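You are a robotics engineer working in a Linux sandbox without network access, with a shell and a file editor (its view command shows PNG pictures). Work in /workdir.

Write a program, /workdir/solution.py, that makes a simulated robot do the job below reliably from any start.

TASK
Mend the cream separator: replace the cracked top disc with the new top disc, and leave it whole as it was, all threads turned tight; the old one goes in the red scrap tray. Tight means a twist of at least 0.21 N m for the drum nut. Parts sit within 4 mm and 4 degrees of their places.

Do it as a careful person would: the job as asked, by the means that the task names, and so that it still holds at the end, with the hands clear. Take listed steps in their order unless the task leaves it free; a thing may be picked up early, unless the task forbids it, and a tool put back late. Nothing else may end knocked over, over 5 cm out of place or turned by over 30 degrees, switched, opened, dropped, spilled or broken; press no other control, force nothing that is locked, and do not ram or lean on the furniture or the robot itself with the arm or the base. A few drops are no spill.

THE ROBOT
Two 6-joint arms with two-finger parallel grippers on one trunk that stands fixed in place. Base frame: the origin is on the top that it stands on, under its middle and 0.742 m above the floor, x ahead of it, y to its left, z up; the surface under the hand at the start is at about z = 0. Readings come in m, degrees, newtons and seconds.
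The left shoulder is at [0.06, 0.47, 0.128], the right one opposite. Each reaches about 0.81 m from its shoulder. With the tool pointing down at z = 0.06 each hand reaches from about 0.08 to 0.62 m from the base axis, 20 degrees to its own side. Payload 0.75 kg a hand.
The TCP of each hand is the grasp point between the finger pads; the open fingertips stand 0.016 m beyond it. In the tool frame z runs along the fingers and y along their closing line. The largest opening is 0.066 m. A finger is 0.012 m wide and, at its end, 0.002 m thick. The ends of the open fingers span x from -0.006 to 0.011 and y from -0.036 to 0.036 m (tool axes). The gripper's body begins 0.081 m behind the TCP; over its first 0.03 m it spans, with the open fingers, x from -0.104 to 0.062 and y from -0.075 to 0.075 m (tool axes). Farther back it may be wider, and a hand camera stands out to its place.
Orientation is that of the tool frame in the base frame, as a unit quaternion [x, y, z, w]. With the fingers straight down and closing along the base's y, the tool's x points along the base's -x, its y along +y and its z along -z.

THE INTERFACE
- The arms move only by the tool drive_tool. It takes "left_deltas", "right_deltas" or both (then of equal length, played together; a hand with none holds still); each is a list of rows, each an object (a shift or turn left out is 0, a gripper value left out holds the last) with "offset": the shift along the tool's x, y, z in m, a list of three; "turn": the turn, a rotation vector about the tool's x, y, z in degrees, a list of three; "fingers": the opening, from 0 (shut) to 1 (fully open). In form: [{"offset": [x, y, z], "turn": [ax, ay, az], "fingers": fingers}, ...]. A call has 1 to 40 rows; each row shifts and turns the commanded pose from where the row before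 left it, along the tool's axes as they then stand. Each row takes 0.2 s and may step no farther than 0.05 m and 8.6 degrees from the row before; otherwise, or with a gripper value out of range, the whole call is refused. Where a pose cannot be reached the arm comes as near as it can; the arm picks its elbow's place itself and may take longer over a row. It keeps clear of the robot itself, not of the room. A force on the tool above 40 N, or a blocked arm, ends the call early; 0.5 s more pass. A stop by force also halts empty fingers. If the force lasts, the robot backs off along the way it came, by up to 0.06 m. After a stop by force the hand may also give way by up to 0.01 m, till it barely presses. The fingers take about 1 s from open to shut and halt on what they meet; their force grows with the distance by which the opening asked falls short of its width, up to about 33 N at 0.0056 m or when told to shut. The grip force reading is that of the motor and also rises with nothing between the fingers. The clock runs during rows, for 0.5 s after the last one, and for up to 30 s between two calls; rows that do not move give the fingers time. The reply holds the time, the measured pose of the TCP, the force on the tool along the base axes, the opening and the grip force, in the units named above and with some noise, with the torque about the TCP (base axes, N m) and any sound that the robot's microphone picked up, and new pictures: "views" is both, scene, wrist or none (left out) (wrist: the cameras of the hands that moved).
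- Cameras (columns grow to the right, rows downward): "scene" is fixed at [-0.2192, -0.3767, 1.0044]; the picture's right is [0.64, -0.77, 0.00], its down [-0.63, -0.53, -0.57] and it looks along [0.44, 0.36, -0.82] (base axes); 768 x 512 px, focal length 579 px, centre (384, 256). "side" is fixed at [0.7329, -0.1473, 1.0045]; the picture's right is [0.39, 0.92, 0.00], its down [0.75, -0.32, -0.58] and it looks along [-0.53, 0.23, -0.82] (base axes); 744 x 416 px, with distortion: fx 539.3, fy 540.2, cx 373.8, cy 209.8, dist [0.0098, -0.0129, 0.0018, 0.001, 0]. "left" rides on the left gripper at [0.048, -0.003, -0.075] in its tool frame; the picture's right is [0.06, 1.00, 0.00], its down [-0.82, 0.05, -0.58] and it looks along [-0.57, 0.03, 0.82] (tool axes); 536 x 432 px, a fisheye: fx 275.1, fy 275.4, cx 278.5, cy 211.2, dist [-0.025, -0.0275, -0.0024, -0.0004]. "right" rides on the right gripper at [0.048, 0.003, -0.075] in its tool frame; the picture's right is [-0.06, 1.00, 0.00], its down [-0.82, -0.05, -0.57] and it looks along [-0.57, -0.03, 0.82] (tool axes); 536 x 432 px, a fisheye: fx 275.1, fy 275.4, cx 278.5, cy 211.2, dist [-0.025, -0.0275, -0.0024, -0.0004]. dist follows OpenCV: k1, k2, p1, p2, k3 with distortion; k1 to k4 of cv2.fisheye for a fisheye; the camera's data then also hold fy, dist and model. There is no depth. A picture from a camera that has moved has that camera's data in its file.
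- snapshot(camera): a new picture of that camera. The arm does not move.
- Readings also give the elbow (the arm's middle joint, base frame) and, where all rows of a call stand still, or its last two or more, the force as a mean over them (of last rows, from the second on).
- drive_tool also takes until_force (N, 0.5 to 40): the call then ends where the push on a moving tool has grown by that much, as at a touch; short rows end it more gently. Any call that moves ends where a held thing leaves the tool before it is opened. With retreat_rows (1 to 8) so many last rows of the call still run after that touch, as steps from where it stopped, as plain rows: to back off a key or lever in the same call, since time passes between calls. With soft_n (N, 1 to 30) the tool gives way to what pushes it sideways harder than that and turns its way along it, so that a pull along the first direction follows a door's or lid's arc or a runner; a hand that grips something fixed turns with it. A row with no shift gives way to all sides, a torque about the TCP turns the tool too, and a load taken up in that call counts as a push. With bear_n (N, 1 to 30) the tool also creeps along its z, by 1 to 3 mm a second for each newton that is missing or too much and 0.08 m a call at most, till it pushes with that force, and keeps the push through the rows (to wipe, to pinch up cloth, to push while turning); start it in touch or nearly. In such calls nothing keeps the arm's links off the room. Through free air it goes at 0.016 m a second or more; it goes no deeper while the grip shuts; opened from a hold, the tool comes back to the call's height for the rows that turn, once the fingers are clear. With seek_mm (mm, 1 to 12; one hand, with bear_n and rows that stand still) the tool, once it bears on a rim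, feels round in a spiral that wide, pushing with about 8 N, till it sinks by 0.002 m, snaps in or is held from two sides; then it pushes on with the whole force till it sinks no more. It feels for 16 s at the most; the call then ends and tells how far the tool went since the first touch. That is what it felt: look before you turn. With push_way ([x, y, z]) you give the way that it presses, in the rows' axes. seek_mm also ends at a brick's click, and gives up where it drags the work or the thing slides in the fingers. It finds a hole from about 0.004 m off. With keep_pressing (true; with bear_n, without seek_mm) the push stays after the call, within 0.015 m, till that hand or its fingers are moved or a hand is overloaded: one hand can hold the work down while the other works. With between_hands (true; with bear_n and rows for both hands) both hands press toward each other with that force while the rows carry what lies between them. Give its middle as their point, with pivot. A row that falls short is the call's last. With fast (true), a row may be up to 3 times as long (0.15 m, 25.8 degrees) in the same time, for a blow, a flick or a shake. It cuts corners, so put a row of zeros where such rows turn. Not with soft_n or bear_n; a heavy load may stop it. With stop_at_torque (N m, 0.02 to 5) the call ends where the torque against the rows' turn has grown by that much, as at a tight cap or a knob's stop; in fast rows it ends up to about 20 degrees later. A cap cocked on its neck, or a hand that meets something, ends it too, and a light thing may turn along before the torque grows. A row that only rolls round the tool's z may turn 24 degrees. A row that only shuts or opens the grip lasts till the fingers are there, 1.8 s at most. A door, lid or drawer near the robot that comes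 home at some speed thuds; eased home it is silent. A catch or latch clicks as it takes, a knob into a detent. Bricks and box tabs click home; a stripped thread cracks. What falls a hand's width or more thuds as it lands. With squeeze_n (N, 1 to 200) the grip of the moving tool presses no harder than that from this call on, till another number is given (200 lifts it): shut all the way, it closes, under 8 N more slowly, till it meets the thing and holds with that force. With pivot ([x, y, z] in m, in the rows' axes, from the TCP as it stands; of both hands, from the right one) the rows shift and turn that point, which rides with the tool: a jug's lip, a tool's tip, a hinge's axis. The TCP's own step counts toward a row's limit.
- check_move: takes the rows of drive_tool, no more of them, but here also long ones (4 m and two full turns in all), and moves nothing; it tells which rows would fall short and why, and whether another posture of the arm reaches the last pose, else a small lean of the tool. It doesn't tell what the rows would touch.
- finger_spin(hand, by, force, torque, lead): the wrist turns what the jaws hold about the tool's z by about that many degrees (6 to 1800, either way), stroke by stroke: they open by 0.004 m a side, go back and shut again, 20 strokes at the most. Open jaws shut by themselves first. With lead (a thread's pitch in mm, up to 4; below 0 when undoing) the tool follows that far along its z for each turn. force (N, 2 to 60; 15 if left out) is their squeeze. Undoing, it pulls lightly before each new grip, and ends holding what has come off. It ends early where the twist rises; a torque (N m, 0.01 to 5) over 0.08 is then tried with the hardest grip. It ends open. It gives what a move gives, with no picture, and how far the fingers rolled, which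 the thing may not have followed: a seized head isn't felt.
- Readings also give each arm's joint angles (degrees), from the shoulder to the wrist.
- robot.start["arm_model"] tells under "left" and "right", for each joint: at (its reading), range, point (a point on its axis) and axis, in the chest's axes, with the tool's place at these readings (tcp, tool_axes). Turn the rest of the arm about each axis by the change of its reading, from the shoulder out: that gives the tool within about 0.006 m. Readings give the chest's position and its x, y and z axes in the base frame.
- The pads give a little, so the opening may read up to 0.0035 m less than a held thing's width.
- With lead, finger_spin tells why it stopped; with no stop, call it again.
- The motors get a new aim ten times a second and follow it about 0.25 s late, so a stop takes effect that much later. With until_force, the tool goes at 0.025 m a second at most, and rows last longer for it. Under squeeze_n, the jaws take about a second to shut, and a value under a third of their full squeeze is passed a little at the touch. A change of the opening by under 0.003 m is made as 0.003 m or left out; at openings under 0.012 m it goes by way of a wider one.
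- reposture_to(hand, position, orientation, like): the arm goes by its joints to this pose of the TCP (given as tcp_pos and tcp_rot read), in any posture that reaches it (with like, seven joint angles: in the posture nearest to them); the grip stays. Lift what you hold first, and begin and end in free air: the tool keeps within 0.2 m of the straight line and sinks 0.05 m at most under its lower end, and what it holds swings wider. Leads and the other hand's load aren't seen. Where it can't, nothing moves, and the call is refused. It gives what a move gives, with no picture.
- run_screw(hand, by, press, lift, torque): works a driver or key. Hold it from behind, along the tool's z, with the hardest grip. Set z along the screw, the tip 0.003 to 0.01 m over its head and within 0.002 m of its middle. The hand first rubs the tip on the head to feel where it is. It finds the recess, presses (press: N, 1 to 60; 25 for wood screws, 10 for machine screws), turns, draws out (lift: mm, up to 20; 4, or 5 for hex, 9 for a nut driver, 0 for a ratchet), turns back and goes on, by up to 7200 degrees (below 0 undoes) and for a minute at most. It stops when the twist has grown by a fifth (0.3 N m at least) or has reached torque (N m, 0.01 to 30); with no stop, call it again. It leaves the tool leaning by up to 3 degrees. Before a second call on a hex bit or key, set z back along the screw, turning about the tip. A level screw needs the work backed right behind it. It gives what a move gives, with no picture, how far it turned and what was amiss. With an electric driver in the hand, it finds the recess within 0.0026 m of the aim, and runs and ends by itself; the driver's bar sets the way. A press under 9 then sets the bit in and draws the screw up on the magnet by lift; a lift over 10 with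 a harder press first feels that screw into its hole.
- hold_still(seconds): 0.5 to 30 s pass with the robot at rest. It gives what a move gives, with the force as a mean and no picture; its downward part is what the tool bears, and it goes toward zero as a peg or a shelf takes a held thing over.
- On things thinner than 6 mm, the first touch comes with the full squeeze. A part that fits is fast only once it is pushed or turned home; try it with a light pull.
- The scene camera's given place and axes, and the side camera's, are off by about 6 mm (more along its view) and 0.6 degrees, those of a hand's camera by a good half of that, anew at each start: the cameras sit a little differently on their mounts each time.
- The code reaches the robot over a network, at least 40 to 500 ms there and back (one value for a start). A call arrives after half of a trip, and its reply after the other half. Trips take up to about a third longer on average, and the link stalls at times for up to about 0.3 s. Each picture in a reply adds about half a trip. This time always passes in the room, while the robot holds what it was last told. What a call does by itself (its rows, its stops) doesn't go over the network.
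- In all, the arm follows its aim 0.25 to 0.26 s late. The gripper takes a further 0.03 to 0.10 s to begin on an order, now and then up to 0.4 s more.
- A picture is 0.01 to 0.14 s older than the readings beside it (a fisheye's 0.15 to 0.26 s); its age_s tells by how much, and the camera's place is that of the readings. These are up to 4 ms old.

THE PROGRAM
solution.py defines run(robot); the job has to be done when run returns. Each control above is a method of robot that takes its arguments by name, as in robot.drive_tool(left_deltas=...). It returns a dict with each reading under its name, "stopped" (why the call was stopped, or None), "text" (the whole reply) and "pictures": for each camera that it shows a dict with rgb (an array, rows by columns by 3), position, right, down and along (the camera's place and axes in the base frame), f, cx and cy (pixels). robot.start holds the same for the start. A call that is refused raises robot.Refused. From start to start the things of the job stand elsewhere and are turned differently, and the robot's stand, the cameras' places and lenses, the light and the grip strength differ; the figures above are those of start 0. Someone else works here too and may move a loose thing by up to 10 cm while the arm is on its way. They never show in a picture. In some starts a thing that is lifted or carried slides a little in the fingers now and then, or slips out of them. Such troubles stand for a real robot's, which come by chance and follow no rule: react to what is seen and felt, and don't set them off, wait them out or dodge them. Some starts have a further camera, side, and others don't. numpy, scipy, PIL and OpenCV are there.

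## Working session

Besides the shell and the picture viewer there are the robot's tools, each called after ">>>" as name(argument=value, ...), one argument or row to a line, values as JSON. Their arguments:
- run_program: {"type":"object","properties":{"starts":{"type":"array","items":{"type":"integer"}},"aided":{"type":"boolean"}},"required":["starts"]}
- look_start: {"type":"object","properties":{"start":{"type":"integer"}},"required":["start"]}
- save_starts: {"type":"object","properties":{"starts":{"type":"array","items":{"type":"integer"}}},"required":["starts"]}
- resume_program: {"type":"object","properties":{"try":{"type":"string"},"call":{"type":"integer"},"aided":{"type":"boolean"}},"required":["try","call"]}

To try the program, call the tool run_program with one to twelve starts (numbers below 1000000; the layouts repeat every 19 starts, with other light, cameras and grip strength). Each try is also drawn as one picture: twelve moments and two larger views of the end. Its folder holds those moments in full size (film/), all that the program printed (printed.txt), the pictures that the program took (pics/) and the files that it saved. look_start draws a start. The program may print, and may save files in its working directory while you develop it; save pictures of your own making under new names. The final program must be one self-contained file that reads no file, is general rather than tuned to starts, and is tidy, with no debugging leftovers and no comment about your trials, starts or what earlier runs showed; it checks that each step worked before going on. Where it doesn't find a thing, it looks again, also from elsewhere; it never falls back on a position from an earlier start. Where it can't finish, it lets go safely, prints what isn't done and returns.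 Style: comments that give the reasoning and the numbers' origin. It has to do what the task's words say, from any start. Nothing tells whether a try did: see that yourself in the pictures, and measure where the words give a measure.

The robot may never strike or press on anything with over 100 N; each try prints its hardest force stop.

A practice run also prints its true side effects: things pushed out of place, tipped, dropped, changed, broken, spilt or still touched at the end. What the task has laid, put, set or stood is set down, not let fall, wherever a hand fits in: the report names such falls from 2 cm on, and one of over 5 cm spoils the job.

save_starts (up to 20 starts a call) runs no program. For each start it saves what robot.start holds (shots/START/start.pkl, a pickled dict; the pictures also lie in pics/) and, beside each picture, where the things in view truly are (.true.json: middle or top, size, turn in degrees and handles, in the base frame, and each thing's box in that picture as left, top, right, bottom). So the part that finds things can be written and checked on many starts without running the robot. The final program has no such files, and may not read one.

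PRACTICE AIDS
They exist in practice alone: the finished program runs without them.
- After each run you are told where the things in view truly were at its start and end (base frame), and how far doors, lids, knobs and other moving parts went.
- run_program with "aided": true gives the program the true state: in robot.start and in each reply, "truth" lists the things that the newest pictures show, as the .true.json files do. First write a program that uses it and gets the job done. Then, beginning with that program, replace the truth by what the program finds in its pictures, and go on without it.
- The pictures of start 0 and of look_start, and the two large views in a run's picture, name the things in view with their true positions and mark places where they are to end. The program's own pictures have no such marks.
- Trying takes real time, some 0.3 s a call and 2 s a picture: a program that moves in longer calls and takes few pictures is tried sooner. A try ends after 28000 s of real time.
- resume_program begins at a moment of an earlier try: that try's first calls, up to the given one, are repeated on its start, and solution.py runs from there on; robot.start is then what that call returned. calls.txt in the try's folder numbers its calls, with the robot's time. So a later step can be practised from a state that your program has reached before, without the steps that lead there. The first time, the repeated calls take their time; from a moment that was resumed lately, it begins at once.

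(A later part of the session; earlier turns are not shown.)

```bash
cd /workdir; cat src/e_scene.py src/f_plan.py
```

```text
# ------------------------------------------------------------------ finding things

BOARD_TOP = 12 * MM
TRAY_FLOOR = 4 * MM
BOARD_HALF = np.array([0.16, 0.38])
# Each part's seat on the base: its height in mm and its heading in degrees.
SEATS = {"old disc": (90, 0), "hood": (90, 0), "nut": (132, 0), "blue spout": (70, 110), "yellow spout": (103, -110), "bowl": (143, 0)}
THREAD = 10.5 * MM              # how far the nut rises before it is free
ALL_ROUND = turns(3)
PIPE_CONTRAST = 0.35            # a pipe in view gives 0.6 to 1, other things seldom over 0.25
TILE = 0.08
TILES = np.array([(x, y, BOARD_TOP) for x in np.arange(0.1, 0.55, TILE) for y in np.arange(-0.44, 0.45, TILE)])


class Scene:
    """The arms, the cameras and the parts, and the ways of looking at them."""

    def __init__(self, robot):
        self.robot, self.belief = robot, Belief()
        self.arms = {side: Arm(robot, self.belief, side) for side in ("left", "right")}
        self.fixed = {name: Frame(self.belief, camera_pose(picture), spread(6, 9, 0.6, 0.6))
                      for name, picture in robot.start["pictures"].items() if name not in self.arms}
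        self.parts = {name: Part(self.belief, name, body, PIPES.get(name, ())) for name, body in SHAPES.items()}
        self.base, self.board, self.tray = (self.parts[name] for name in ("base", "board", "tray"))
        self.seats = {}
        for name, (height, heading) in SEATS.items():
            self.seats[name] = Frame(self.belief, pose(height * MM * UP, heading * DEG * UP), spread(0, 0, 0, 0.7), self.base)
            self.parts[name].reset(np.eye(4), spread(0.7, 0.2, 0.1, 0), self.seats[name])
        self.seats["new disc"] = self.seats["old disc"]
        self.spouts = [self.parts["blue spout"], self.parts["yellow spout"]]

    def family(self, frame):
        return [part for part in self.belief.parts if part.rides_on(frame)]

    def bodies(self, frame):
        return [part.body for part in self.family(frame)]

    def loose(self):
        """The things that stand on the table by themselves, as far as they have been found."""
        return [part for part in self.belief.parts if part.parent is None and part is not self.board and part.found()]

    def jostle(self):
        """Admits that a touch may have pushed the separator, and the spouts on it within their play."""
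        self.base.loosen(spread(0.6, 0, 0, 0))
        for spout in self.spouts:
            if spout.rides_on(self.base):
                spout.loosen(spread(0.7, 0, 0, 1.5))

    # -- pictures

    def fixed_views(self):
        views = [View(self.robot.snapshot(camera=name)["pictures"][name], camera) for name, camera in self.fixed.items()]
        for view in views:
            for ball in np.vstack([arm.bulk() for arm in self.arms.values()]):
                radius = view.focal[0] * ball[3] / np.linalg.norm(ball[:3] - view.camera.pose()[:3, 3])
                cv2.circle(view.open, np.int32(view.pixels(ball[:3])), int(radius), 0, -1)
        return views

    def hand_view(self, arm, masked=True):
        picture = self.robot.snapshot(camera=arm.side)["pictures"][arm.side]
        arm.register(camera_pose(picture) @ inverse(arm.mount))
        view = View(picture, arm.camera)
        height, width = view.open.shape
        rows, columns = np.mgrid[:height, :width]
        view.open[np.hypot(columns - view.centre[0], rows - view.centre[1]) > 1.01 * view.focal[0]] = 0    # the lens's rim
        for sign, border in ((1, width), (-1, 0)) if masked else ():
            corners = (FINGER_SHADOW + [0, arm.opening / 2, 0]) * [1, sign, 1]
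            line = view.pixels(carry(arm.pose(), np.concatenate(np.linspace(corners[:-1], corners[1:], 4, axis=1))))
            cv2.fillPoly(view.open, [np.int32(np.vstack([line, (border, line[-1, 1]), (border, height), (line[0, 0], height)]))], 0)
        return view

    def calibrate(self, arm):
        """Finds the hand's camera from how it sees the fingers."""
        fingers = Part(self.belief, "fingers", [Wire((np.array(edge) + [0, arm.opening / 2 / MM, 0]) * [1, sign, 1], 1, False)
                                                for edge in FINGER_EDGES for sign in (1, -1)])
        fingers.reset(np.eye(4), spread(0.15, 0.15, 0, 0), arm)
        self.see(self.hand_view(arm, masked=False), [fingers])
        self.belief.parts.remove(fingers)

    def see(self, view, parts, least=0.5):
        """Corrects the belief by this view, if at least that share of the parts' edges shows."""
        fit = Fit(view, parts).search()
        seen = fit.shown.sum() > 10 and fit.match() > least
        fit.accept() if seen else fit.reject()
        return seen

    def follow(self, view, part, doubts, only=None, least=0.45):
        """Sees a part with all that rides on it, allowing for ever more movement until it fits.
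        A fit that needs more freedom has to be clearly better than the one before. The pipes are
        left out: among so many edges they count too little to be sure of, yet would fix the heading."""
        saved, best = self.belief.save(), (-np.inf, 0, None)
        for doubt in doubts:
            self.belief.restore(saved)
            part.loosen(doubt)
            fit = Fit(view, only or self.bodies(part)).search()
            fit.accept()
            if fit.shown.sum() > 10 and fit.score > best[0] + 2:
                best = fit.score, fit.match(), self.belief.save()
            if best[1] > max(least, 0.65) or fit.shown.sum() <= 10:
                break
        self.belief.restore(best[2] if best[1] > least else saved)
        return best[1] > least

    def pipe_contrast(self, view, spout):
        """For each of the turns ALL_ROUND, how much more the pipe's strip in the picture has the
        spout's colour than the strips 12 degrees to either side."""
        axis = carry(spout.pipe.shapes[0].place, np.outer(np.linspace(12, 48, 5) * MM, UP))
        colours = view.colours(np.vstack([carry(spout.pose() @ turn, axis) for turn in ALL_ROUND]))
        mix, plain = TINTS[spout.name]
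        share = np.clip((colours @ mix - plain) / 0.3, 0, 1).reshape(len(ALL_ROUND), -1)
        return np.nan_to_num(share - np.fmax(np.roll(share, 4, 0), np.roll(share, -4, 0))).mean(1)

    def see_pipes(self, view):
        """A spout's ring fits however it is turned, so its heading is found from its pipe alone:
        by its edges where it is believed to be, or else by its colour and then by its edges."""
        for spout in self.spouts:
            if self.follow(view, spout, [0, spread(0, 0, 0, 5)], [spout.pipe], least=0.7):
                continue
            saved, contrast = self.belief.save(), self.pipe_contrast(view, spout)
            if contrast.max() > PIPE_CONTRAST:
                turn = ALL_ROUND[contrast.argmax()]
                spout.hand_to(spout.parent, turn)
                if not self.follow(view, spout, [spread(0, 0, 0, 5)], [spout.pipe], least=0.6):
                    self.belief.restore(saved)
                elif abs(heading_of(turn)) > 15 * DEG:
                    raise Mishap(f"the {spout.name} points another way")

    def orient(self, views):
        """Turns the separator so that the pipes on it lie where their colours show. Returns whether they do."""
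        contrasts = [self.pipe_contrast(view, spout) for view in views for spout in self.spouts if spout.rides_on(self.base)]
        if contrasts:
            self.base.hand_to(None, ALL_ROUND[np.argmax(sum(contrasts))])
        return not contrasts or np.max(sum(contrasts)) > PIPE_CONTRAST

    def see_board(self):
        """The separator stands in the middle of its board."""
        self.board.reset(pose(-BOARD_TOP * UP), spread(10, 0, 0, 3), self.base)
        self.board.hand_to(None)
        for view in self.fixed_views():
            self.see(view, [self.board], least=0.3)

    # -- searching

    def scan(self, view, part, tiles, headings, reach):
        """Slides the part's outline over the table. Returns the best poses that lie apart."""
        steps = np.arange(-reach, reach + MM, 5 * MM)
        shifts = np.array([(x, y, 0) for x in steps for y in steps])
        found, part.parent = [], None
        for tile in tiles:
            for heading in headings:
                part.local = pose(tile, heading * DEG * UP)
                outline = Outline(view, self.bodies(part))
                some = slice(None, None, len(outline.points) // 400 + 1)
                pixels = view.pixels(outline.points[some] + shifts[:, None])
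                weights = outline.weights[some] / (outline.weights[some].sum() + 20)
                scores = view.read(view.edge_map(3), pixels, outline.bins[some]) @ weights
                found.append((scores.max(), pose(tile + shifts[scores.argmax()], heading * DEG * UP)))
        best = []
        for _, T in sorted(found, key=lambda item: -item[0]):
            if all(np.linalg.norm(T[:3, 3] - other[:3, 3]) > 0.02 for other in best):
                best.append(T)
        return best

    def overhang(self, T):
        """How far a place lies beyond the board's edge; negative on the board."""
        return np.max(np.abs(carry(inverse(self.board.pose()), T[:3, 3])[:2]) - BOARD_HALF)

    def footing(self, part, T):
        """For a part that stands about there: its pose, the doubt of that, and the frame that both are given in."""
        if self.tray.found() and COVER[part.name][0, 3] < 40 * MM and np.linalg.norm(T[:2, 3] - self.tray.pose()[:2, 3]) < 45 * MM:
            return lifted(inverse(self.tray.pose()) @ T, TRAY_FLOOR), spread(15, 0.3, 0.1, 6), self.tray
        if part is self.base or self.overhang(T) < -10 * MM:
            return T, spread(15, 0.3, 0.1, 6), None
        return raised(T, -BOARD_TOP / 2), spread(15, 5, 9, 6), None      # on the table, or aslant over the board's edge

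    def plausible(self, view, part):
        """No part stands inside another or in the leaflet, and the tray is red: its hue is below
        20 degrees, that of the wood above."""
        T = part.pose()
        if part is self.base:
            return True
        if carry(inverse(self.board.pose()), T[:3, 3])[0] > BOARD_HALF[0] or any(
                np.linalg.norm(T[:2, 3] - other.pose()[:2, 3]) < 0.8 * (COVER[part.name][0, 3] + COVER[other.name][0, 3])
                for other in self.loose() if not part.rides_on(other)):
            return False
        inside = view.pixels(carry(T, [(x, y, 0.02) for x in (-0.04, 0, 0.04) for y in (-0.035, 0, 0.035)]))
        hue, saturation, _ = view.read(cv2.cvtColor(view.rgb, cv2.COLOR_RGB2HSV).transpose(2, 0, 1), inside, slice(None))
        return part is not self.tray or np.mean(((hue <= 10) | (hue > 170)) & (saturation > 90)) > 0.6

    def opaque(self, view, part):
        """Round things are easily seen in each other's edges. But a part that is truly there hides those behind it."""
        others = [other.body for loose in self.loose() for other in self.family(loose) if not other.rides_on(part)]
        if not others:
            return True
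        here, part.local = part.local, pose(-9 * UP)
        outline, part.local = Outline(view, others), here
        behind = outline.open & ~view.clear(outline.points, [part])
        if behind.sum() < 15:
            return True
        return np.average(view.snap(outline.pixels[behind], outline.normals[behind], 1.2)[1], weights=outline.weights[behind]) < 0.55

    def candidates(self, view, part, within):
        """The likeliest poses of a part by one view, each with its doubt and the frame that it is given in."""
        last, seat, found = part.pose(), self.seats.get(part.name), []
        tiles = TILES[np.linalg.norm(TILES[:, :2] - last[:2, 3], axis=1) < within + 0.7 * TILE]
        headings = range(0, 180, 15) if part is self.tray else [heading_of(last) / DEG]
        for T in self.scan(view, part, tiles, headings, TILE / 2):
            part.reset(*self.footing(part, T))
            if len(found) < 5 and self.plausible(view, part):
                found.append(self.footing(part, T))
        if part is self.tray:                   # it is nearly square, so it may fit crosswise too
            found = [(self.scan(view, part, [T[:3, 3]], range(0, 180, 5), 5 * MM)[0], *rest) for T, *rest in found]
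            found += [(T @ turns(90)[1], *rest) for T, *rest in found]
        # A lost part may have fallen on the separator, true or askew. Only a hand's camera tells that for sure.
        if seat and view.fisheye and within == np.inf:
            T = pose(THREAD * UP * (part.name == "nut"), heading_of(inverse(seat.pose()) @ last) * UP)
            found += [(T, spread(1.5, 1, 0.5, 6), seat), (raised(T, 8 * MM), spread(6, 6, 8, 6), seat)]
        return found

    def find(self, part, views, within=np.inf):
        """Searches each view for the part, up to that far from where it was, and takes the
        pose that all the views together bear out best."""
        saved, best = self.belief.save(), (0, None)
        for view in views:
            for candidate in self.candidates(view, part, within):
                self.belief.restore(saved)
                part.reset(*candidate)
                score = self.witness(part, [view] + [other for other in views if other is not view])
                if score > best[0] and self.plausible(view, part) and self.opaque(view, part):
                    best = score, self.belief.save()
            self.belief.restore(saved)
        self.belief.restore(best[1] or saved)
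        return best[1] is not None

    def witness(self, part, views):
        """Fits a part that was just found in the first view to all views, and adds up how well that goes.
        True places show 72 % of their edges or more, the best of false ones about 64 %."""
        score = 0
        for view in views:
            fit = Fit(view, self.bodies(part)).search()
            if fit.shown.sum() > 12 and fit.match() > (0.66 if view is views[0] else 0.5):
                fit.accept()
                score += fit.score
            else:
                fit.reject()
                if view is views[0]:
                    return 0
        return score if part is not self.base or self.orient(views) else 0

    def missing(self, part, views):
        """Whether some view ought to show the part about where it is believed to be, and none does."""
        saved, matches = self.belief.save(), []
        for view in views:
            part.loosen(spread(4, 0, 0, 0))         # fixed cameras and hands never quite agree
            fit = Fit(view, self.bodies(part)).search()
            matches += [fit.match()] * bool(fit.shown.sum() > 15)
            self.belief.restore(saved)
        return bool(matches) and max(matches) < 0.55

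    def moved(self):
        """Checks with the fixed cameras that the loose things stand where they did. Returns those that don't."""
        views, moved = self.fixed_views(), []
        for part in self.loose():
            before = part.pose()[:3, 3]
            if self.missing(part, views) and self.find(part, views, within=0.12):
                moved += [part] * bool(np.linalg.norm(part.pose()[:3, 3] - before) > 15 * MM)
        for view in views:
            self.see_pipes(view)
        return moved


# ------------------------------------------------------------------ planning

HEADROOM = 20 * MM      # kept over the separator on the way; the hand strays by about half of that
# The robot's own trunk and the feet of its arms, as cylinders like those of the parts.
FIXTURES = np.array([(0, 0, 1, 0.05), (0.06, 0.47, 0.15, 0.11), (0.06, -0.47, 0.15, 0.11)])
Plan = namedtuple("Plan", "cost arm grip goal")


class Planner:
    """Chooses the arm, the grip and the spot, by trying them all against reach and clearance."""

    def __init__(self, scene):
        self.scene = scene

    def obstacles(self, *left_out):
        """Cylinders for all that stands on the table, but for these frames and what rides on them."""
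        parts = [part for loose in self.scene.loose() for part in self.scene.family(loose)
                 if not any(part.rides_on(frame) for frame in left_out)]
        return np.vstack([FIXTURES] + [np.c_[carry(part.pose(), COVER[part.name][:, :3]), COVER[part.name][:, 3]]
                                       for part in parts])

    def ceiling(self, *left_out):
        """The height at which fingertips or a part's foot pass over everything."""
        return self.obstacles(*left_out)[len(FIXTURES):, 2].max(initial=0) + HEADROOM

    def gap(self, T, balls, cylinders, any_height=False):
        """For each pose, the room between balls that ride on it and the cylinders or the leaflet,
        which stands along the board's far edge and leans back by a quarter of its height."""
        centres = np.einsum("...ij,bj->...bi", T[..., :3, :3], balls[:, :3]) + T[..., None, :3, 3]
        x, _, z = np.moveaxis(carry(inverse(self.scene.board.pose()), centres), -1, 0)
        room = BOARD_HALF[0] + 5 * MM + 0.25 * z - x
        for x, y, top, radius in cylinders:
            aside = np.hypot(centres[..., 0] - x, centres[..., 1] - y) - radius
            above = 0 if any_height else np.maximum(centres[..., 2] - top, 0)
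            room = np.minimum(room, np.where(above > 0, np.hypot(np.maximum(aside, 0), above), aside))
        return np.min(room - balls[:, 3], -1)

    def grips(self, part):
        """Tool poses in the part's frame, with their costs. A hand may lean about its closing
        line to reach farther. The nut has to lie on the axis that the wrist rolls about. A spout
        is best taken beside its pipe, where the hand's camera sees how that points."""
        how, grips, costs = HANDLING[part.name], [], []
        pad = pose(-PAD * [part.name != "nut", 1, 1])
        piped = part in self.scene.spouts
        for bearing in range(30, 331, 15) if piped else range(0, 360, 15):
            wall = pose(turn=bearing * DEG * UP) @ pose((how.radius * MM, 0, how.height * MM), (0, how.slope * DEG, 0))
            for heading in (90, -90) if how.radius else (90,):
                for lean in range(-28, 29, 7):
                    grips.append(wall @ pose(turn=heading * DEG * UP) @ pose(turn=(0, (180 + lean) * DEG, 0)) @ pad)
                    costs.append((lean / 14) ** 2 + piped * min(bearing * np.sign(heading) % 360 - 30, 45) / 5)
        return np.array(grips), np.array(costs)

    def effort(self, arm, part, places, grips, cylinders):
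        """The cost of holding the part by each grip at each place, down there and up at the ceiling."""
        tools = places[:, None] @ grips
        rise = np.maximum(self.ceiling(part) - places[:, None, 2, 3], 0)
        cost = arm.strain(tools) + arm.strain(lifted(tools, tools[..., 2, 3] + rise))
        able = np.isfinite(cost)
        cost[able] += crowding(self.gap(tools[able], arm.balls(HANDLING[part.name].opening * MM), cylinders), 20 * MM)
        return cost

    def spots(self, part):
        """Free places on the board for the part, in the board's frame, with their costs. The
        big parts come off first and go to the far ends, which leaves room for the others."""
        radius = COVER[part.name][0, 3]
        board, edge = self.scene.board.pose(), BOARD_HALF - max(0.7 * radius + 26 * MM, 50 * MM)
        spots = np.array([pose((x, y, BOARD_TOP)) for x in np.linspace(-edge[0], edge[0], 11)
                          for y in np.linspace(-edge[1], edge[1], 33)])
        spots = (spots[:, None] @ turns(30 if part in self.scene.spouts else 60)).reshape(-1, 4, 4)
        costs = crowding(self.gap(board @ spots, COVER[part.name], self.obstacles(part), any_height=True) - 12 * MM, 30 * MM)
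        costs -= np.abs(spots[:, 1, 3]) * 5 * (radius > 0.05)
        return spots[np.isfinite(costs)], costs[np.isfinite(costs)]

    def goals(self, part, onto):
        """The poses, in that frame, in which the part may be set down on the board, the tray or a seat."""
        if onto is self.scene.board:
            return self.spots(part)
        goals = turns(360 if part in self.scene.spouts else 15)
        if onto is self.scene.tray:
            return lifted(goals, TRAY_FLOOR), np.zeros(len(goals))
        return goals, 4 * (1 - goals[:, 0, 0]) * (part.name == "bowl")          # best turned as it was

    def around(self, part, frame):
        """What a hand has to keep clear of at that frame. On the separator and in the tray the grips fit as they are."""
        return self.obstacles(part, *[home for home in (self.scene.base, self.scene.tray) if frame.rides_on(home)])

    def plan(self, part, onto, holder=None):
        """The best arm, grip and goal for bringing the part onto that frame, or None."""
        goals, goal_costs = self.goals(part, onto)
        places, start, best = onto.pose() @ goals, part.pose(), Plan(np.inf, None, None, None)
        for arm in [holder] if holder else self.scene.arms.values():
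            if holder:
                grips, costs = inverse(part.local)[None], np.zeros(1)
            else:
                grips, costs = self.grips(part)
                costs += self.effort(arm, part, start[None], grips, self.around(part, part))[0]
            if part.name == "nut" and (part.rides_on(self.scene.base) or onto.rides_on(self.scene.base)):
                costs[grips[:, 2, 2] > -np.cos(6 * DEG)] = np.inf               # no lean on the thread
            some = np.argsort(costs)[:min(np.isfinite(costs).sum(), 60000 // (len(goals) + 1))]
            if len(some) and len(goals):
                total = self.effort(arm, part, places, grips[some], self.around(part, onto)) + costs[some] + goal_costs[:, None]
                total += 0.3 * np.square(arm.roll(places[:, None] @ grips[some]) - arm.roll(start @ grips[some]))
                goal, grip = np.unravel_index(np.argmin(total), total.shape)
                if total[goal, grip] < best.cost:
                    best = Plan(total[goal, grip], arm, grips[some[grip]], goals[goal])
        return best if best.arm else None
```

```bash
cd /workdir; cat src/g_job.py
```

```text
# ------------------------------------------------------------------ the job

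# The parts in the order in which they go to their places.
ORDER = ("old disc", "new disc", "hood", "nut", "blue spout", "yellow spout", "bowl")
PITCH = 1.75 * MM               # of the nut's right-hand thread
STROKE = 300 * DEG              # of the wrist, within its stops
# Twists in N m. The reading holds 0.04 of the wrist's friction and 0.03 of noise, so 0.31 is enough for the
# 0.21 asked for. A hard grip slides round the nut at 0.42 or more, so there is mostly room for a reserve.
SNUG, ENOUGH, TIGHT = 0.25, 0.31, 0.38


def holding(part, onto, goal, height=0.0):
    """The tool pose that puts the held part that high above a goal in the given frame."""
    return onto.pose() @ raised(goal, height) @ inverse(part.local)


class Job:
    def __init__(self, robot):
        self.scene = Scene(robot)
        self.planner = Planner(self.scene)
        self.parts, self.base, self.nut = self.scene.parts, self.scene.base, self.scene.parts["nut"]
        self.homes = {**self.scene.seats, "old disc": self.scene.tray}
        self.settings = Counter()       # how often each part has been set down where it is to end
        self.tightened = False

    # -- getting about

    def travel(self, arm, target):
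        """Goes up to where everything is cleared, and over to above a tool pose."""
        ceiling = self.planner.ceiling(arm)

        def above(T):
            lowest = carry(T, TIP)[2] if arm.held is None else (T @ arm.held.local)[2, 3]
            return raised(T, max(ceiling - lowest, 0))

        start = above(arm.pose())
        if start[2, 3] > arm.pose()[2, 3] + 5 * MM:
            arm.settle(raised(start, 4 * MM), within=8 * MM, height=8 * MM)
        if not arm.move(above(target)):
            raise Mishap(f"the {arm.side} hand was stopped on its way")

    def go_home(self, arm):
        """Takes the hand up in front of its shoulder, out of the other's way and out of the pictures."""
        if np.linalg.norm(arm.pose()[:3, 3] - arm.home[:3, 3]) > 0.04:
            self.travel(arm, arm.home)

    def look(self, arm, aim=None):
        """Sees what the hand holds, and the thing that it aims at."""
        scene, view = self.scene, self.scene.hand_view(arm)
        if arm.held:
            grip = carry(inverse(arm.held.local), PAD)
            if not scene.follow(view, arm.held, [spread(0.3, 0.3, 0.7, 0.4, grip), spread(3, 3, 6, 4, grip)]):
                raise Mishap(f"the {arm.held.name} doesn't show in the hand")
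        while aim and aim.parent:
            aim = aim.parent
        if aim is scene.board:
            for part in scene.loose():
                scene.follow(view, part, [spread(0.3, 0, 0, 0)])
        elif aim and not scene.follow(view, aim, [spread(side, 0, 0, side / 2 * (aim is not self.base)) for side in (0.3, 6, 15)]):
            # The separator is too heavy to have gone far, so then it is the arm that is misjudged.
            arm.loosen(arm.prior) if aim is self.base else aim.forget()
            raise Mishap(f"the {aim.name} doesn't show where it was")
        scene.see_pipes(view)
        return view

    def align(self, arm, aim, target, within, height):
        """Looks and corrects until the fingertips, or the foot of the held part, are that near their
        place. The target is a function, since every look changes where things are believed to be."""
        for _ in range(6):
            point = TIP if arm.held is None else arm.held.local[:3, 3]
            arm.settle(target(), within - 0.2 * MM, height - 0.2 * MM, point)
            self.look(arm, aim)
            if arm.near(target(), within, height, point):
                return
        if not arm.near(target(), 2 * within, 2 * height, point):
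            raise Mishap(f"the {arm.side} hand doesn't get to its place")

    # -- picking up and setting down

    def reach(self, arm, part, grip):
        """Brings the open fingers round the part."""
        how = HANDLING[part.name]
        arm.fingers(how.opening * MM)
        self.travel(arm, part.pose() @ grip)
        self.look(arm, part)
        over = COVER[part.name][:, 2].max() - carry(grip, TIP)[2] + 12 * MM
        if carry(arm.pose(), TIP)[2] > part.pose()[2, 3] + 0.1:
            arm.move(raised(part.pose() @ grip, over + 0.04))
            self.look(arm, part)
        self.align(arm, part, lambda: part.pose() @ raised(grip, over), 3 * MM, 5 * MM)
        if arm.lower(raised(part.pose() @ grip, 1 * MM)) > 3 * MM:
            raise Mishap(f"the fingers are held up above the {part.name}")
        self.align(arm, part, lambda: part.pose() @ grip, 1.5 * MM, 2.5 * MM)

    def shut(self, arm, part):
        arm.fingers(0)
        if abs(arm.opening / MM - HANDLING[part.name].width) > 3 or arm.opening < 1.3 * MM:
            if arm.opening < 1.3 * MM:
                part.forget()
            raise Mishap(f"the grip on the {part.name} reads {arm.opening / MM:.1f} mm")

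    def take_up(self, arm, part):
        """From now on the part rides in the hand."""
        part.hand_to(arm)
        part.loosen(spread(1, 1, 3, 2, carry(inverse(part.local), PAD)))
        arm.held = part

    def lift(self, arm, part, home):
        """Draws the part straight up: off the separator along its axis, with a look while there is little play."""
        start = part.pose()
        if home.rides_on(self.base):
            seat = inverse(self.base.pose()) @ start
            for rise in (10 * MM, HANDLING[part.name].entry * MM + 5 * MM):
                arm.move(holding(part, self.base, seat, rise), step=8 * MM)
                self.scene.jostle()
                self.look(arm, self.base)
            start = self.base.pose() @ seat
        else:
            arm.move(raised(arm.pose(), 30 * MM), step=8 * MM)
            self.look(arm)
        self.travel(arm, levelled(start, part.pose()[2, 3]) @ inverse(part.local))

    def pick(self, arm, part, grip):
        self.reach(arm, part, grip)
        self.shut(arm, part)
        home = part.parent or self.scene.board
        self.take_up(arm, part)
        self.lift(arm, part, home)

    def bring(self, arm, part, onto, goal):
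        """Carries the part to just above where it has little play, and lines it up there."""
        tool = partial(holding, part, onto, goal)
        self.travel(arm, tool())
        self.look(arm, onto)
        if onto.rides_on(self.base):
            entry = HANDLING[part.name].entry * MM
            self.align(arm, onto, partial(tool, arm.pose()[2, 3] - tool()[2, 3]), 1.5 * MM, 8 * MM)
            arm.lower(tool(entry + 2 * MM))
            self.align(arm, onto, partial(tool, entry + 3 * MM), 1 * MM, 5 * MM)
        else:
            if self.scene.moved():
                raise Mishap("things have been moved on the way")
            arm.move(tool(30 * MM))
            self.align(arm, onto, partial(tool, 15 * MM), 4 * MM, 5 * MM)

    def put(self, arm, part, onto, goal):
        """Sets the held part down. Where it catches on the separator it is lined up anew just above,
        and then to one side after another, since the pictures may err by as much as its play."""
        self.bring(arm, part, onto, goal)
        seated, aim = onto.rides_on(self.base), goal
        for attempt, turn in enumerate(turns(45)[[0, 0, 4, 2, 6, 1, 5, 3, 7]]):
            left = arm.lower(holding(part, onto, aim))
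            self.scene.jostle()
            if left < (2.5 if seated else 5) * MM:
                # The wide parts have 2 or 3 mm of play each, which must not add up.
                if seated and HANDLING[part.name].radius:
                    self.align(arm, onto, partial(holding, part, onto, goal), 1.2 * MM, 3 * MM)
                    arm.lower(holding(part, onto, goal))
                return self.let_go(arm, part, onto, goal)
            print(f"The {part.name} is held up {left / MM:.0f} mm above its place.")
            if not seated:
                break
            aim = pose(turn[:3, 0] * 0.8 * MM * (attempt > 0)) @ goal
            self.align(arm, onto, partial(holding, part, onto, aim, left + 8 * MM), 0.8 * MM, 5 * MM)
        raise Mishap(f"the {part.name} doesn't go down")

    def let_go(self, arm, part, onto, goal):
        """Opens the fingers, draws them off and looks how the part has come to stand."""
        arm.held = None
        arm.fingers(arm.wide)
        part.hand_to(onto)
        part.reset(levelled(part.local, goal[2, 3]), spread(1.5, 0.3, 0.2, 1), onto)
        if onto is self.scene.board:
            part.hand_to(None)
        self.settings[part] += onto is self.homes[part.name]
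        self.travel(arm, arm.pose())
        if not self.scene.follow(self.look(arm, part), part, [0, spread(3, 3, 4, 0)]):
            part.forget()
            raise Mishap(f"the {part.name} doesn't show where it was set down")

    def fetch(self, part, onto):
        """Sees to it that a hand holds the part so that it can go onto that frame, and returns the plan
        for that. Where no grip serves both ends, the part is put down at another spot first."""
        if not isinstance(part.parent, Arm):
            plan = self.planner.plan(part, onto) or self.planner.plan(part, self.scene.board)
            if plan is None:
                self.make_room(part)
                raise Mishap(f"no hand could get at the {part.name}")
            self.pick(plan.arm, part, plan.grip)
        plan = self.planner.plan(part, onto, part.parent)
        if plan is None:
            self.park(part.parent)
            raise Mishap(f"the {part.name} needs another grip")
        return plan

    def make_room(self, part):
        """Puts aside the nearest of the separator's other parts that a hand can take."""
        def gap(other):
            return np.linalg.norm(other.pose()[:2, 3] - part.pose()[:2, 3]) - COVER[other.name][0, 3]

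        for other in sorted(self.scene.loose(), key=gap):
            if other.name in HANDLING and other is not part and self.planner.plan(other, self.scene.board):
                return self.transfer(other, self.scene.board)

    def park(self, arm):
        plan = self.planner.plan(arm.held, self.scene.board, arm)
        if plan is None:
            raise Mishap(f"there is no room for the {arm.held.name}")
        self.put(arm, arm.held, self.scene.board, plan.goal)

    def transfer(self, part, onto):
        plan = self.fetch(part, onto)
        self.put(plan.arm, part, onto, plan.goal)

    # -- the nut

    def rolled(self, arm, place, roll):
        """The tool pose that holds the nut at that place with the wrist rolled to that angle."""
        return arm.poses(carry(place, (HANDLING["nut"].height * MM + PAD[2]) * UP), -place[:3, 2], roll)

    def grip_nut(self, arm, roll):
        """Takes the nut on its thread anew, with the wrist wound to that angle."""
        if np.linalg.norm(arm.pose()[:3, 3] - self.nut.pose()[:3, 3]) > 0.03:
            self.reach(arm, self.nut, inverse(self.nut.pose()) @ self.rolled(arm, self.nut.pose(), roll))
        else:
            arm.fingers(HANDLING["nut"].opening * MM)
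            arm.spin(roll - arm.roll(arm.reading))
            self.align(arm, self.nut, lambda: self.rolled(arm, self.nut.pose(), roll), 1.5 * MM, 3 * MM)
        self.shut(arm, self.nut)

    def stroke(self, arm, angle, step, **stops):
        """Turns the nut, clockwise for a positive angle. Returns whether the whole stroke ran."""
        before = arm.roll(arm.reading)
        ran = arm.spin(angle, PITCH, step * DEG, **stops)
        self.nut.local = raised(self.nut.local, -PITCH * (arm.roll(arm.reading) - before) / (2 * np.pi))
        self.nut.loosen(spread(0, 1, 0, 0))
        self.scene.jostle()
        self.look(arm, self.nut)
        return ran

    def nut_height(self):
        return (inverse(self.scene.seats["nut"].pose()) @ self.nut.pose())[2, 3]

    def on_thread(self):
        return self.nut.rides_on(self.base) and np.linalg.norm(self.nut.local[:2, 3]) < 4 * MM

    def leave_on_thread(self, arm):
        """From now on the nut rides on the spindle, and no more in the hand."""
        arm.held = None
        self.nut.reset(pose(self.nut_height() * UP), spread(0.3, 1, 0.1, 0), self.scene.seats["nut"])

    def nut_arm(self):
        plan = self.planner.plan(self.nut, self.scene.board)
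        if plan is None:
            raise Mishap("no hand can turn the nut")
        return plan.arm

    def unscrew(self):
        """Ends with the nut in a hand. It takes 8 or 9 strokes, the first slow while the nut breaks loose."""
        arm, self.tightened = self.nut_arm(), False
        for stroke in range(14):
            self.grip_nut(arm, STROKE / 2)
            self.stroke(arm, -STROKE, 20 if stroke else 8)
            if self.nut_height() > THREAD - 2 * MM and self.comes_off(arm):
                return self.travel(arm, arm.pose())
        raise Mishap("the nut doesn't come off")

    def comes_off(self, arm):
        """Pulls lightly and looks whether the nut has followed the hand."""
        low = arm.pose()
        self.take_up(arm, self.nut)
        self.nut.loosen(spread(0, 2, 0, 0))
        for _ in range(2):
            arm.move(raised(low, 9 * MM), step=3 * MM, until_force=10)
        self.look(arm, self.base)
        if self.nut_height() > THREAD + 3 * MM:
            return True
        arm.move(low, step=3 * MM)
        self.leave_on_thread(arm)
        return False

    def set_on_thread(self):
        """Sets the nut on the spindle and gives it a first stroke while it is still held true."""
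        seat = self.scene.seats["nut"]
        arm = self.fetch(self.nut, seat).arm
        goal = pose(turn=heading_of(inverse(seat.pose()) @ self.rolled(arm, seat.pose(), -STROKE / 2) @ self.nut.local) * UP)
        self.bring(arm, self.nut, seat, goal)
        arm.lower(holding(self.nut, seat, goal, THREAD - 2 * MM))
        self.look(arm, seat)
        if self.nut_height() > THREAD + 1.5 * MM:
            raise Mishap("the nut doesn't sit on the spindle")
        self.leave_on_thread(arm)
        self.stroke(arm, STROKE, 12, stop_at_torque=SNUG)
        return arm

    def tighten(self, arm):
        """Turns on in steps that add about 0.04 N m each, and returns the highest twist read at rest."""
        twist = 0
        for _ in range(16):
            if twist >= TIGHT or arm.roll(arm.reading) > ROLL_LIMIT:
                break
            arm.drive([{"turn": [0, 0, 1.5]}, {}, {}, {}])
            twist = max(twist, arm.twist)
        return twist

    def screw_down(self):
        """Runs the nut down, slowly on its last two turns. A cocked nut jams too, so the twist only counts at its seat."""
        arm, twists = self.nut_arm() if self.on_thread() else self.set_on_thread(), []
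        for stroke in range(14):
            self.grip_nut(arm, -STROKE / 2)
            self.stroke(arm, STROKE, 12 if self.nut_height() > 2.5 * MM else 3, stop_at_torque=SNUG)
            if self.nut_height() < 1.5 * MM:
                twists.append(self.tighten(arm))
                self.tightened = twists[-1] >= TIGHT or sum(twist >= ENOUGH for twist in twists) > 1
            if self.tightened:
                return
            if stroke >= 3 and self.nut_height() > THREAD - 3 * MM:
                self.unscrew()
                raise Mishap("the nut hasn't taken its thread")
        raise Mishap("the nut doesn't get tight")

    # -- keeping track

    def search(self, part):
        """Looks for a part with the fixed cameras, and then with each free hand from above the table."""
        if self.scene.find(part, self.scene.fixed_views()):
            return
        for arm in self.scene.arms.values():
            for share in () if arm.held else (1, 0.6, 0.2):
                arm.move(arm.poses(arm.home[:3, 3] * [1.2, share, 1], -UP, 0))
                found = self.scene.find(part, [self.scene.hand_view(arm)] + self.scene.fixed_views())
                arm.move(arm.home)
                if found:
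                    return
        raise Mishap(f"the {part.name} isn't found")

    def retrieve(self, arm):
        """Gives up a part that has left the hand, and looks from there where it has fallen."""
        part, arm.held = arm.held, None
        part.hand_to(None)
        arm.fingers(arm.wide)
        self.travel(arm, arm.pose())
        if not self.scene.find(part, [self.scene.hand_view(arm)] + self.scene.fixed_views()):
            part.forget()

    def take_stock(self):
        """Gets the hands clear and finds out where everything is."""
        scene = self.scene
        for arm in scene.arms.values():
            if arm.has_lost():
                self.retrieve(arm)
            elif not arm.held and arm.opening < arm.wide - 3 * MM:
                arm.fingers(arm.wide)
            self.go_home(arm)
        if not self.base.found():
            self.search(self.base)
            scene.see_board()
        for part in scene.moved():
            print(f"The {part.name} has been moved.")
        for part in self.parts.values():
            if not part.found():
                self.search(part)

    def in_place(self, part):
        """Whether a part is where it is to end. The task allows 4 mm and 4 degrees, and the pictures
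        err by most of a mm and by a degree. After each new setting a little more is let pass."""
        if part.parent is not self.homes[part.name]:
            return False
        if part is self.nut:
            return self.tightened
        if part.parent is self.scene.tray:
            return self.settings[part] > 0
        turn = turn_of(part.local) if part in self.scene.spouts else np.cross(UP, part.local[:3, 2])
        slack = 0.3 * max(self.settings[part] - 1, 0)
        return np.linalg.norm(part.local[:3, 3]) / MM < 3.2 + slack and np.linalg.norm(turn) / DEG < 2.8 + slack

    def undone(self):
        """The first part that isn't in its place, and all that come after it."""
        parts = [self.parts[name] for name in ORDER]
        while parts and self.in_place(parts[0]):
            parts.pop(0)
        return parts

    # -- all of it

    def advance(self, part, *later):
        """Does the next step toward getting a part to its place: what lies over it comes off first, from the top down."""
        for arm in self.scene.arms.values():
            if arm.held not in (None, part):
                return self.park(arm)
        over = [other for other in later if other.parent is not None]
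        if over:
            if over[-1] is self.nut and self.on_thread():
                self.unscrew()
            self.transfer(over[-1], self.scene.board)
        elif part is self.nut:
            self.screw_down()
        else:
            self.transfer(part, self.homes[part.name])

    def work(self):
        """The job takes twelve steps. Each is chosen from how things stand, which also mends what went wrong."""
        for arm in self.scene.arms.values():
            self.scene.calibrate(arm)
            arm.fingers(20 * MM)
            self.scene.calibrate(arm)
            arm.move(arm.home)
        failures = 0
        for _ in range(45):
            try:
                self.take_stock()
                if not self.undone():
                    return
                self.advance(*self.undone())
                failures = 0
            except Mishap as mishap:
                print(f"Looking again, since {mishap}.")
                failures += 1
                if failures > 5:
                    return

    def leave(self):
        """Sets down what is still held, by feel, and gets the hands clear."""
        for arm in self.scene.arms.values():
            with suppress(Mishap):
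                if arm.held:
                    plan = self.planner.plan(arm.held, self.scene.board, arm)
                    if plan:
                        self.travel(arm, holding(arm.held, self.scene.board, plan.goal))
                    arm.lower(raised(arm.pose(), -arm.held.pose()[2, 3]))
            with suppress(Mishap):
                if arm.held:
                    arm.held.hand_to(None)
                arm.held = None
                arm.fingers(arm.wide)
                self.go_home(arm)


def run(robot):
    job = Job(robot)
    job.work()
    job.leave()
    undone = [part.name for part in job.undone() if not job.in_place(part)]
    print(f"Not done, as these aren't in place: {', '.join(undone)}." if undone else "The separator is mended.")
```

```bash
cd /workdir; cat dev/lib.py dev/lost.py dev/wrap.py dev/t8.py
```

```text
"""loads the engine from src and adds dev helpers"""
import glob,os,pickle,json,sys,time
for _f in sorted(glob.glob('/workdir/src/*.py')):
    exec(compile(open(_f).read(),_f,'exec'))
np.set_printoptions(precision=3, suppress=True, linewidth=200)
NAMES={'separator board':'board','separator base':'base','cracked top disc':'old disc','new top disc':'new disc','drum hood':'hood','drum nut':'nut','skim milk spout':'blue spout','cream spout':'yellow spout','milk bowl':'bowl','red scrap tray':'tray'}
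def readlog(run):
    out=[]
    with open(run+'/log.pkl','rb') as f:
        while True:
            try: out.append(pickle.load(f))
            except EOFError: break
    return out
def campose(p):
    R=np.array([p['right'],p['down'],p['along']],float).T; u,_,vt=np.linalg.svd(R); return pose(p['position'],u@vt)
def truepose(t):
    n=NAMES[t['name']]; c=np.array(t['centre']); h=t['size'][2]; yaw=t['yaw']*DEG
    if n in('board','base'): yaw+=np.pi/2
    T=pose(c-[0,0,h/2],(0,0,yaw))
    if 'spout' in n: T=T@pose((-0.026,0,0))
    return T
def draw(view,parts,S=1.5,text=''):
    im=cv2.resize(view.rgb,None,fx=S,fy=S,interpolation=cv2.INTER_CUBIC)
    m=cv2.resize(view.open,im.shape[1::-1],interpolation=cv2.INTER_NEAREST); cs,_=cv2.findContours(m,cv2.RETR_LIST,cv2.CHAIN_APPROX_SIMPLE); cv2.drawContours(im,cs,-1,(0,90,255),1)
    if parts:
        o=Outline(view,parts); px=o.pixels[o.open]
        if len(px):
            off,g=view.snap(px,o.normals[o.open],1.0)
            for (u,v),k in zip(px,g):
                x,y=int(round((u+.5)*S-1)),int(round((v+.5)*S-1)); im[max(y,0):y+2,max(x,0):x+2]=(0,255,0) if k>0.4 else (255,0,255)
    if view.fisheye: im=im[::-1,::-1].copy()
    for k,l in enumerate(text.split('\n')): cv2.putText(im,l,(3,14+14*k),0,0.45,(0,0,0),3); cv2.putText(im,l,(3,14+14*k),0,0.45,(0,255,255),1)
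    return im
def sheet(ims,cols=3,out='/workdir/v/a.png'):
    h=max(i.shape[0] for i in ims); w=max(i.shape[1] for i in ims)
    W=np.zeros((h*((len(ims)+cols-1)//cols),w*min(cols,len(ims)),3),np.uint8)
    for k,i in enumerate(ims): W[k//cols*h:k//cols*h+i.shape[0],k%cols*w:k%cols*w+i.shape[1]]=i
    cv2.imwrite(out,W[:,:,::-1])

class Fake:
    def __init__(s,i):
        s.start=pickle.load(open(f'/workdir/shots/{i}/start.pkl','rb')); s.T={}
        for f in glob.glob(f'/workdir/shots/{i}/pics/*.true.json'):
            for t in json.load(open(f))['things']:
                if t['name'] in NAMES: s.T[NAMES[t['name']]]=t
        c=s.T['bowl']['centre']; s.true={n:truepose(t) for n,t in s.T.items()}
        s.true['base']=pose((c[0],c[1],0.012)); s.true['board']=pose((c[0],c[1],0))
    def snapshot(s,camera): return {'pictures':{camera:s.start['pictures'][camera]}}
"""lost.py run... : stores the state at every find of a lost part (replays the run's own program)"""
import sys,pickle,os,numpy as np
RUN=os.path.abspath(sys.argv[1])
exec(compile(open(RUN+'/solution.py').read().split('# =================================================================== development wrapper')[0],'solution.py','exec'))
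L=[]
with open(RUN+'/log.pkl','rb') as f:
    while True:
        try: L.append(pickle.load(f))
        except EOFError: break
import re
drops={int(x) for x in re.findall(r'\[(\d+)\] DROP',open(RUN+'/printed.txt').read())}
last=max([int(x) for x in re.findall(r'\[(\d+)\] Looking again, since the [\w ]* has slipped',open(RUN+'/printed.txt').read())]+[0])+20
class Done(BaseException): pass
class R:
    start=L[0][2]; n=0; Refused=KeyError
    def nxt(s,kind):
        s.n+=1+(s.n in drops)
        if s.n>=min(len(L),last) or L[s.n][0]!=kind: raise Done
        return L[s.n][2]
    def snapshot(s,camera): return s.nxt('snapshot')
    def drive_tool(s,**k): return s.nxt('drive')
    def __reduce__(s): return (int,())
r=R(); out=[]; orig=Scene.find
def find(self,part,views,within=np.inf):
    if r.n>20 and len(views) and views[0].fisheye:
        truth=[t for k,a,rep in L[r.n-2:r.n+40] for t in rep.get('truth',[]) if 'centre' in t]
        out.append((os.path.basename(RUN),r.n,part.name,truth,pickle.dumps((self,views,part))))
    return orig(self,part,views,within)
Scene.find=find; print_=print; print=lambda *a:None
try: Job(r).work()
except Done: pass
print_(os.path.basename(RUN),r.n,last,[o[1:3] for o in out]); pickle.dump(out,open('/workdir/cases/lost_%s.pkl'%os.path.basename(RUN),'wb'))


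# =================================================================== development wrapper
import os, pickle, sys, time, traceback, builtins
np.set_printoptions(precision=2, suppress=True, linewidth=200)
_NAMES={'separator board':'board','separator base':'base','cracked top disc':'old disc','new top disc':'new disc','drum hood':'hood','drum nut':'nut','skim milk spout':'blue spout','cream spout':'yellow spout','milk bowl':'bowl','red scrap tray':'tray'}
class _D: n=0; f=None; job=None; last=None; true={}; clock=0; pic=0; depth=0; drop=None; drops=0
def _log(*a): _D.f.write(' '.join(str(x) for x in a)+'\n'); _D.f.flush()
def print(*a):
    _log('>>>',*a); builtins.print('[%d]'%_D.n,*a)
class _Robot:
    def __init__(s,r): s.r=r; s.start=r.start; s.Refused=r.Refused
    def _truth(s,rep):
        for t in rep.get('truth',[]):
            if t['name'] in _NAMES and 'centre' in t: _D.true[_NAMES[t['name']]]=(t,_D.n)
    def snapshot(s,camera):
        rep=s.r.snapshot(camera=camera); _D.n+=1; s._truth(rep); pickle.dump(('snapshot',camera,rep),_D.pk); _D.pk.flush(); return rep
    def drive_tool(s,**k):
        side='left' if 'left_deltas' in k else 'right'; rows=k[side+'_deltas']
        if _D.drop is not None and _D.job.scene.arms[side].held and len(k)==2 and 'fingers' not in rows[0]:
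            if _D.drop<len(rows):
                n=_D.drop; _D.drop=None; a=_D.job.scene.arms[side]; print('DROP',a.held.name,n,'of',len(rows))
                s._drive(**{side+'_deltas':rows[:n]+[dict(rows[n],fingers=min(1,(a.opening+0.01)/0.066))],'views':'none'})
                rep=s._drive(**{side+'_deltas':[{'fingers':0},{}],'views':'none'}); return rep
            _D.drop-=len(rows)
        return s._drive(**k)
    def _drive(s,**k):
        rep=s.r.drive_tool(**k); _D.n+=1; side='left' if 'left_deltas' in k else 'right'; rows=k[side+'_deltas']; _D.clock=rep['clock']
        pickle.dump(('drive',k,rep),_D.pk); _D.pk.flush()
        d=np.sum([r.get('offset',[0,0,0]) for r in rows],0)*1000; t=np.sum([r.get('turn',[0,0,0]) for r in rows],0)
        extra=[l for l in rep['text'].split('\n') if l.strip() and not l.startswith(('clock','left_','right_','chest','right joints','left joints'))]
        _log('    %d %.0fs'%(_D.n,rep['clock']),side[0],len(rows),'d',d.round(1),t.round(1),{a:b for a,b in k.items() if 'deltas' not in a and a!='views'} or '',rows[0].get('fingers',''),'->',(np.array(rep[side+'_tcp_pos'])*1000).round(1),'F',rep[side+'_wrist_force'],'T',rep[side+'_wrist_torque'],'op %.1f'%(rep[side+'_opening']*1000),rep[side+'_grasp_force'],'j',rep[side+'_joint angles'][-1],(rep['stopped'] or '')[:110],[e for e in extra if not e.startswith('stopped')] or '')
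        return rep
def _draw(view,parts,text):
    S=1.5; im=cv2.resize(view.rgb,None,fx=S,fy=S,interpolation=cv2.INTER_CUBIC)
    m=cv2.resize(view.open,im.shape[1::-1],interpolation=cv2.INTER_NEAREST); cs,_=cv2.findContours(m,cv2.RETR_LIST,cv2.CHAIN_APPROX_SIMPLE); cv2.drawContours(im,cs,-1,(0,90,255),1)
    o=Outline(view,parts); px=o.pixels[o.open]
    if len(px):
        off,g=view.snap(px,o.normals[o.open],1.0)
        for (u,v),k in zip(px,g):
            x,y=int(round((u+.5)*S-1)),int(round((v+.5)*S-1)); im[max(y,0):y+2,max(x,0):x+2]=(0,255,0) if k>0.4 else (255,0,255)
    if view.fisheye: im=im[::-1,::-1].copy()
    cv2.putText(im,text,(3,18),0,0.6,(0,0,0),4); cv2.putText(im,text,(3,18),0,0.6,(0,255,255),1)
    os.makedirs('ov',exist_ok=True); cv2.imwrite('ov/%04d_%s.jpg'%(_D.n,text.split()[1]),im[:,:,::-1])
def _wrap(cls,name,after=None,say=False):
    f=getattr(cls,name)
    def g(self,*a,**k):
        if say: _log('  '*_D.depth+'== %d %s'%(_D.n,name),*[getattr(x,'name',getattr(x,'side',x if isinstance(x,str) else '')) for x in a])
        r=None; _D.depth+=say
        try: r=f(self,*a,**k); return r
        finally:
            _D.depth-=say
            if after: after(self,r,*a,**k)
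    setattr(cls,name,g)
def _tp(t):
    n=_NAMES[t['name']]; c=np.array(t['centre']); yaw=t['yaw']*DEG
    if 'spout' in n: c=c-0.026*np.array([np.cos(yaw),np.sin(yaw),0])
    return c,t['size'][2]
def _state(p):
    T=p.pose(); s='%s %s tilt %.1f yaw %.1f'%(p.name,(T[:3,3]/MM).round(1),np.degrees(np.arccos(min(T[2,2],1))),np.degrees(np.arctan2(T[1,0],T[0,0])))
    if p.name in _D.true and _D.true[p.name][1]>=_D.n-1:
        t=_D.true[p.name][0]; c,h=_tp(t); s+=' [err %s tilt %s yaw %s]'%(((carry(T,[0,0,h/2])-c)/MM).round(0),t['tilt'],t['yaw'])
    return s
def _afit(self,r,*a,**k): _D.last=(_D.last or [])+['%.0f/%.2f/n%.0f/z%.1f'%(self.score,self.match(),self.shown.sum(),np.linalg.norm(self.z))]
_wrap(Fit,'search',_afit)
def _afollow(self,r,view,part,*a,**k):
    pipe=len(a)>1
    if r or any(not x.startswith('-inf') for x in _D.last or []): _log('      see','hand' if view.fisheye else 'fixed',r,' '.join(_D.last or []),'PIPE' if pipe else '',_state(part), ('rel %s %s'%((part.local[:3,3]/MM).round(1),(turn_of(part.local)/DEG).round(1)) if part.parent is not None and not isinstance(part.parent,Arm) else ''), 'seat %.1f'%(heading_of(self.seats[part.name].pose())/DEG) if pipe else '')
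    _D.last=None; _D.view=view
_wrap(Scene,'follow',_afollow)
def _amiss(self,r,part,views):
    _log('      missing',r,' '.join(_D.last or []),_state(part)); _D.last=None
_wrap(Scene,'missing',_amiss)
def _afind(self,r,part,views,*a,**k):
    _log('      FIND',r,' '.join(_D.last or []),_state(part)); _D.last=None
_wrap(Scene,'find',_afind)
def _aviews(self,r,*a,**k): _D.views=r
_wrap(Scene,'fixed_views',_aviews)
def _found(s): return [p for p in s.belief.parts if p.found()]
def _asurvey(self,r,*a,**k):
    for v,n in zip(_D.views,self.fixed): _draw(v,_found(self),'%d %s'%(_D.n,n))
_wrap(Scene,'moved',_asurvey)
def _alook(self,r,arm,aim=None,*a,**k):
    _draw(_D.view,_found(self.scene),'%d %s'%(_D.n,arm.side))
    if isinstance(aim,Part) and aim.parent is not None: _log('        ',_state(aim))
    if arm.held and aim is not None:
        d=inverse(aim.pose())@arm.held.pose(); _log('         held rel aim',(d[:3,3]/MM).round(1),(turn_of(d)/DEG).round(1))
_wrap(Job,'look',_alook)
def _anear(self,r,target,within,height,point):
    if sys._getframe(2).f_code.co_name=='align':
        _log('         miss',((carry(target,point)-carry(self.pose(),point))/MM).round(1),'%.1f deg'%(np.linalg.norm(turn_of(inverse(self.pose())@target))/DEG),r)
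_wrap(Arm,'near',_anear)
_wrap(Arm,'lower',lambda self,r,*a,**k:_log('         lower left %.1f'%((r or 0)/MM)))
for _n in [n for n in vars(Job) if not n.startswith('_') and n not in ('look','rolled','nut_height','in_place','undone','on_thread') and callable(vars(Job)[n])]: _wrap(Job,_n,say=True)
_wrap(Job,'stroke',lambda self,r,arm,*a,**k:_log('         NUT %.1f'%(self.nut_height()/MM),r,'%.2f'%arm.twist))
_wrap(Job,'tighten',lambda self,r,arm,*a,**k:_log('         TWIST',r))
_wrap(Job,'take_stock',lambda self,r,*a,**k:_log('         STOCK',[p.name for p in self.undone()][:1],' | '.join('%s %s %s'%(p.name,(p.local[:3,3]/MM).round(1),(turn_of(p.local)/DEG).round(1)) for p in self.scene.family(self.base)[1:])))
_wrap(Job,'comes_off',lambda self,r,arm,*a,**k:_log('         PULL %.1f'%(self.nut_height()/MM),r))
def _atake(self,r,arm,part):
    _D.job=self; _D.drop=int(_D.dice.integers(6,30)) if _D.dice.random()<_DROP and _D.drops<3 and sys._getframe(3).f_code.co_name!='comes_off' else None; _D.drops+=_D.drop is not None
_wrap(Job,'take_up',_atake)
_wrap(Scene,'pipe_contrast',lambda self,r,view,spout:r is not None and r.max()>0.3 and _log('      PIPE TURN',spout.name,3*r.argmax(),'%.2f'%r.max()))
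_run=run
def run(robot):
    _D.dice=np.random.default_rng(int(robot.start['pictures']['scene']['rgb'].sum()))
    if _D.dice.random()<_NOSIDE: robot.start['pictures'].pop('side',None); builtins.print('NO SIDE')
    _D.f=open('log.txt','w'); _D.pk=open('log.pkl','wb'); pickle.dump(('start',None,robot.start),_D.pk); t=time.time(); c=time.process_time()
    try: _run(_Robot(robot))
    except Exception:
        _log(traceback.format_exc()); builtins.print('[%d]'%_D.n,''.join(traceback.format_exc().splitlines(True)[-3:]))
    builtins.print('calls',_D.n,'clock',_D.clock,'real %.0f cpu %.0f'%(time.time()-t,time.process_time()-c))
exec(open('/workdir/dev/lib.py').read())
for i in map(int,sys.argv[1:]):
    r=Fake(abs(i))
    if i<0: r.start['pictures'].pop('side')
    s=Scene(r); t=time.time(); out=[]
    for n in ('base','tray','new disc'):
        p=s.parts[n]; ok=s.find(p,s.fixed_views())
        if n=='base': s.see_board(); s.moved()
        d=inverse(r.true[n])@p.pose()
        out.append('%s %s %s yaw %.1f'%(n,ok,((p.pose()[:3,3]-r.true[n][:3,3])/MM).round(0) if ok else '',(heading_of(p.pose())/DEG+90)%180-90))
    print(i,'%.0fs'%(time.time()-t),' | '.join(out),'seats',[round(heading_of(s.seats[n].pose())/DEG,1) for n in ('blue spout','yellow spout')],flush=True)
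```

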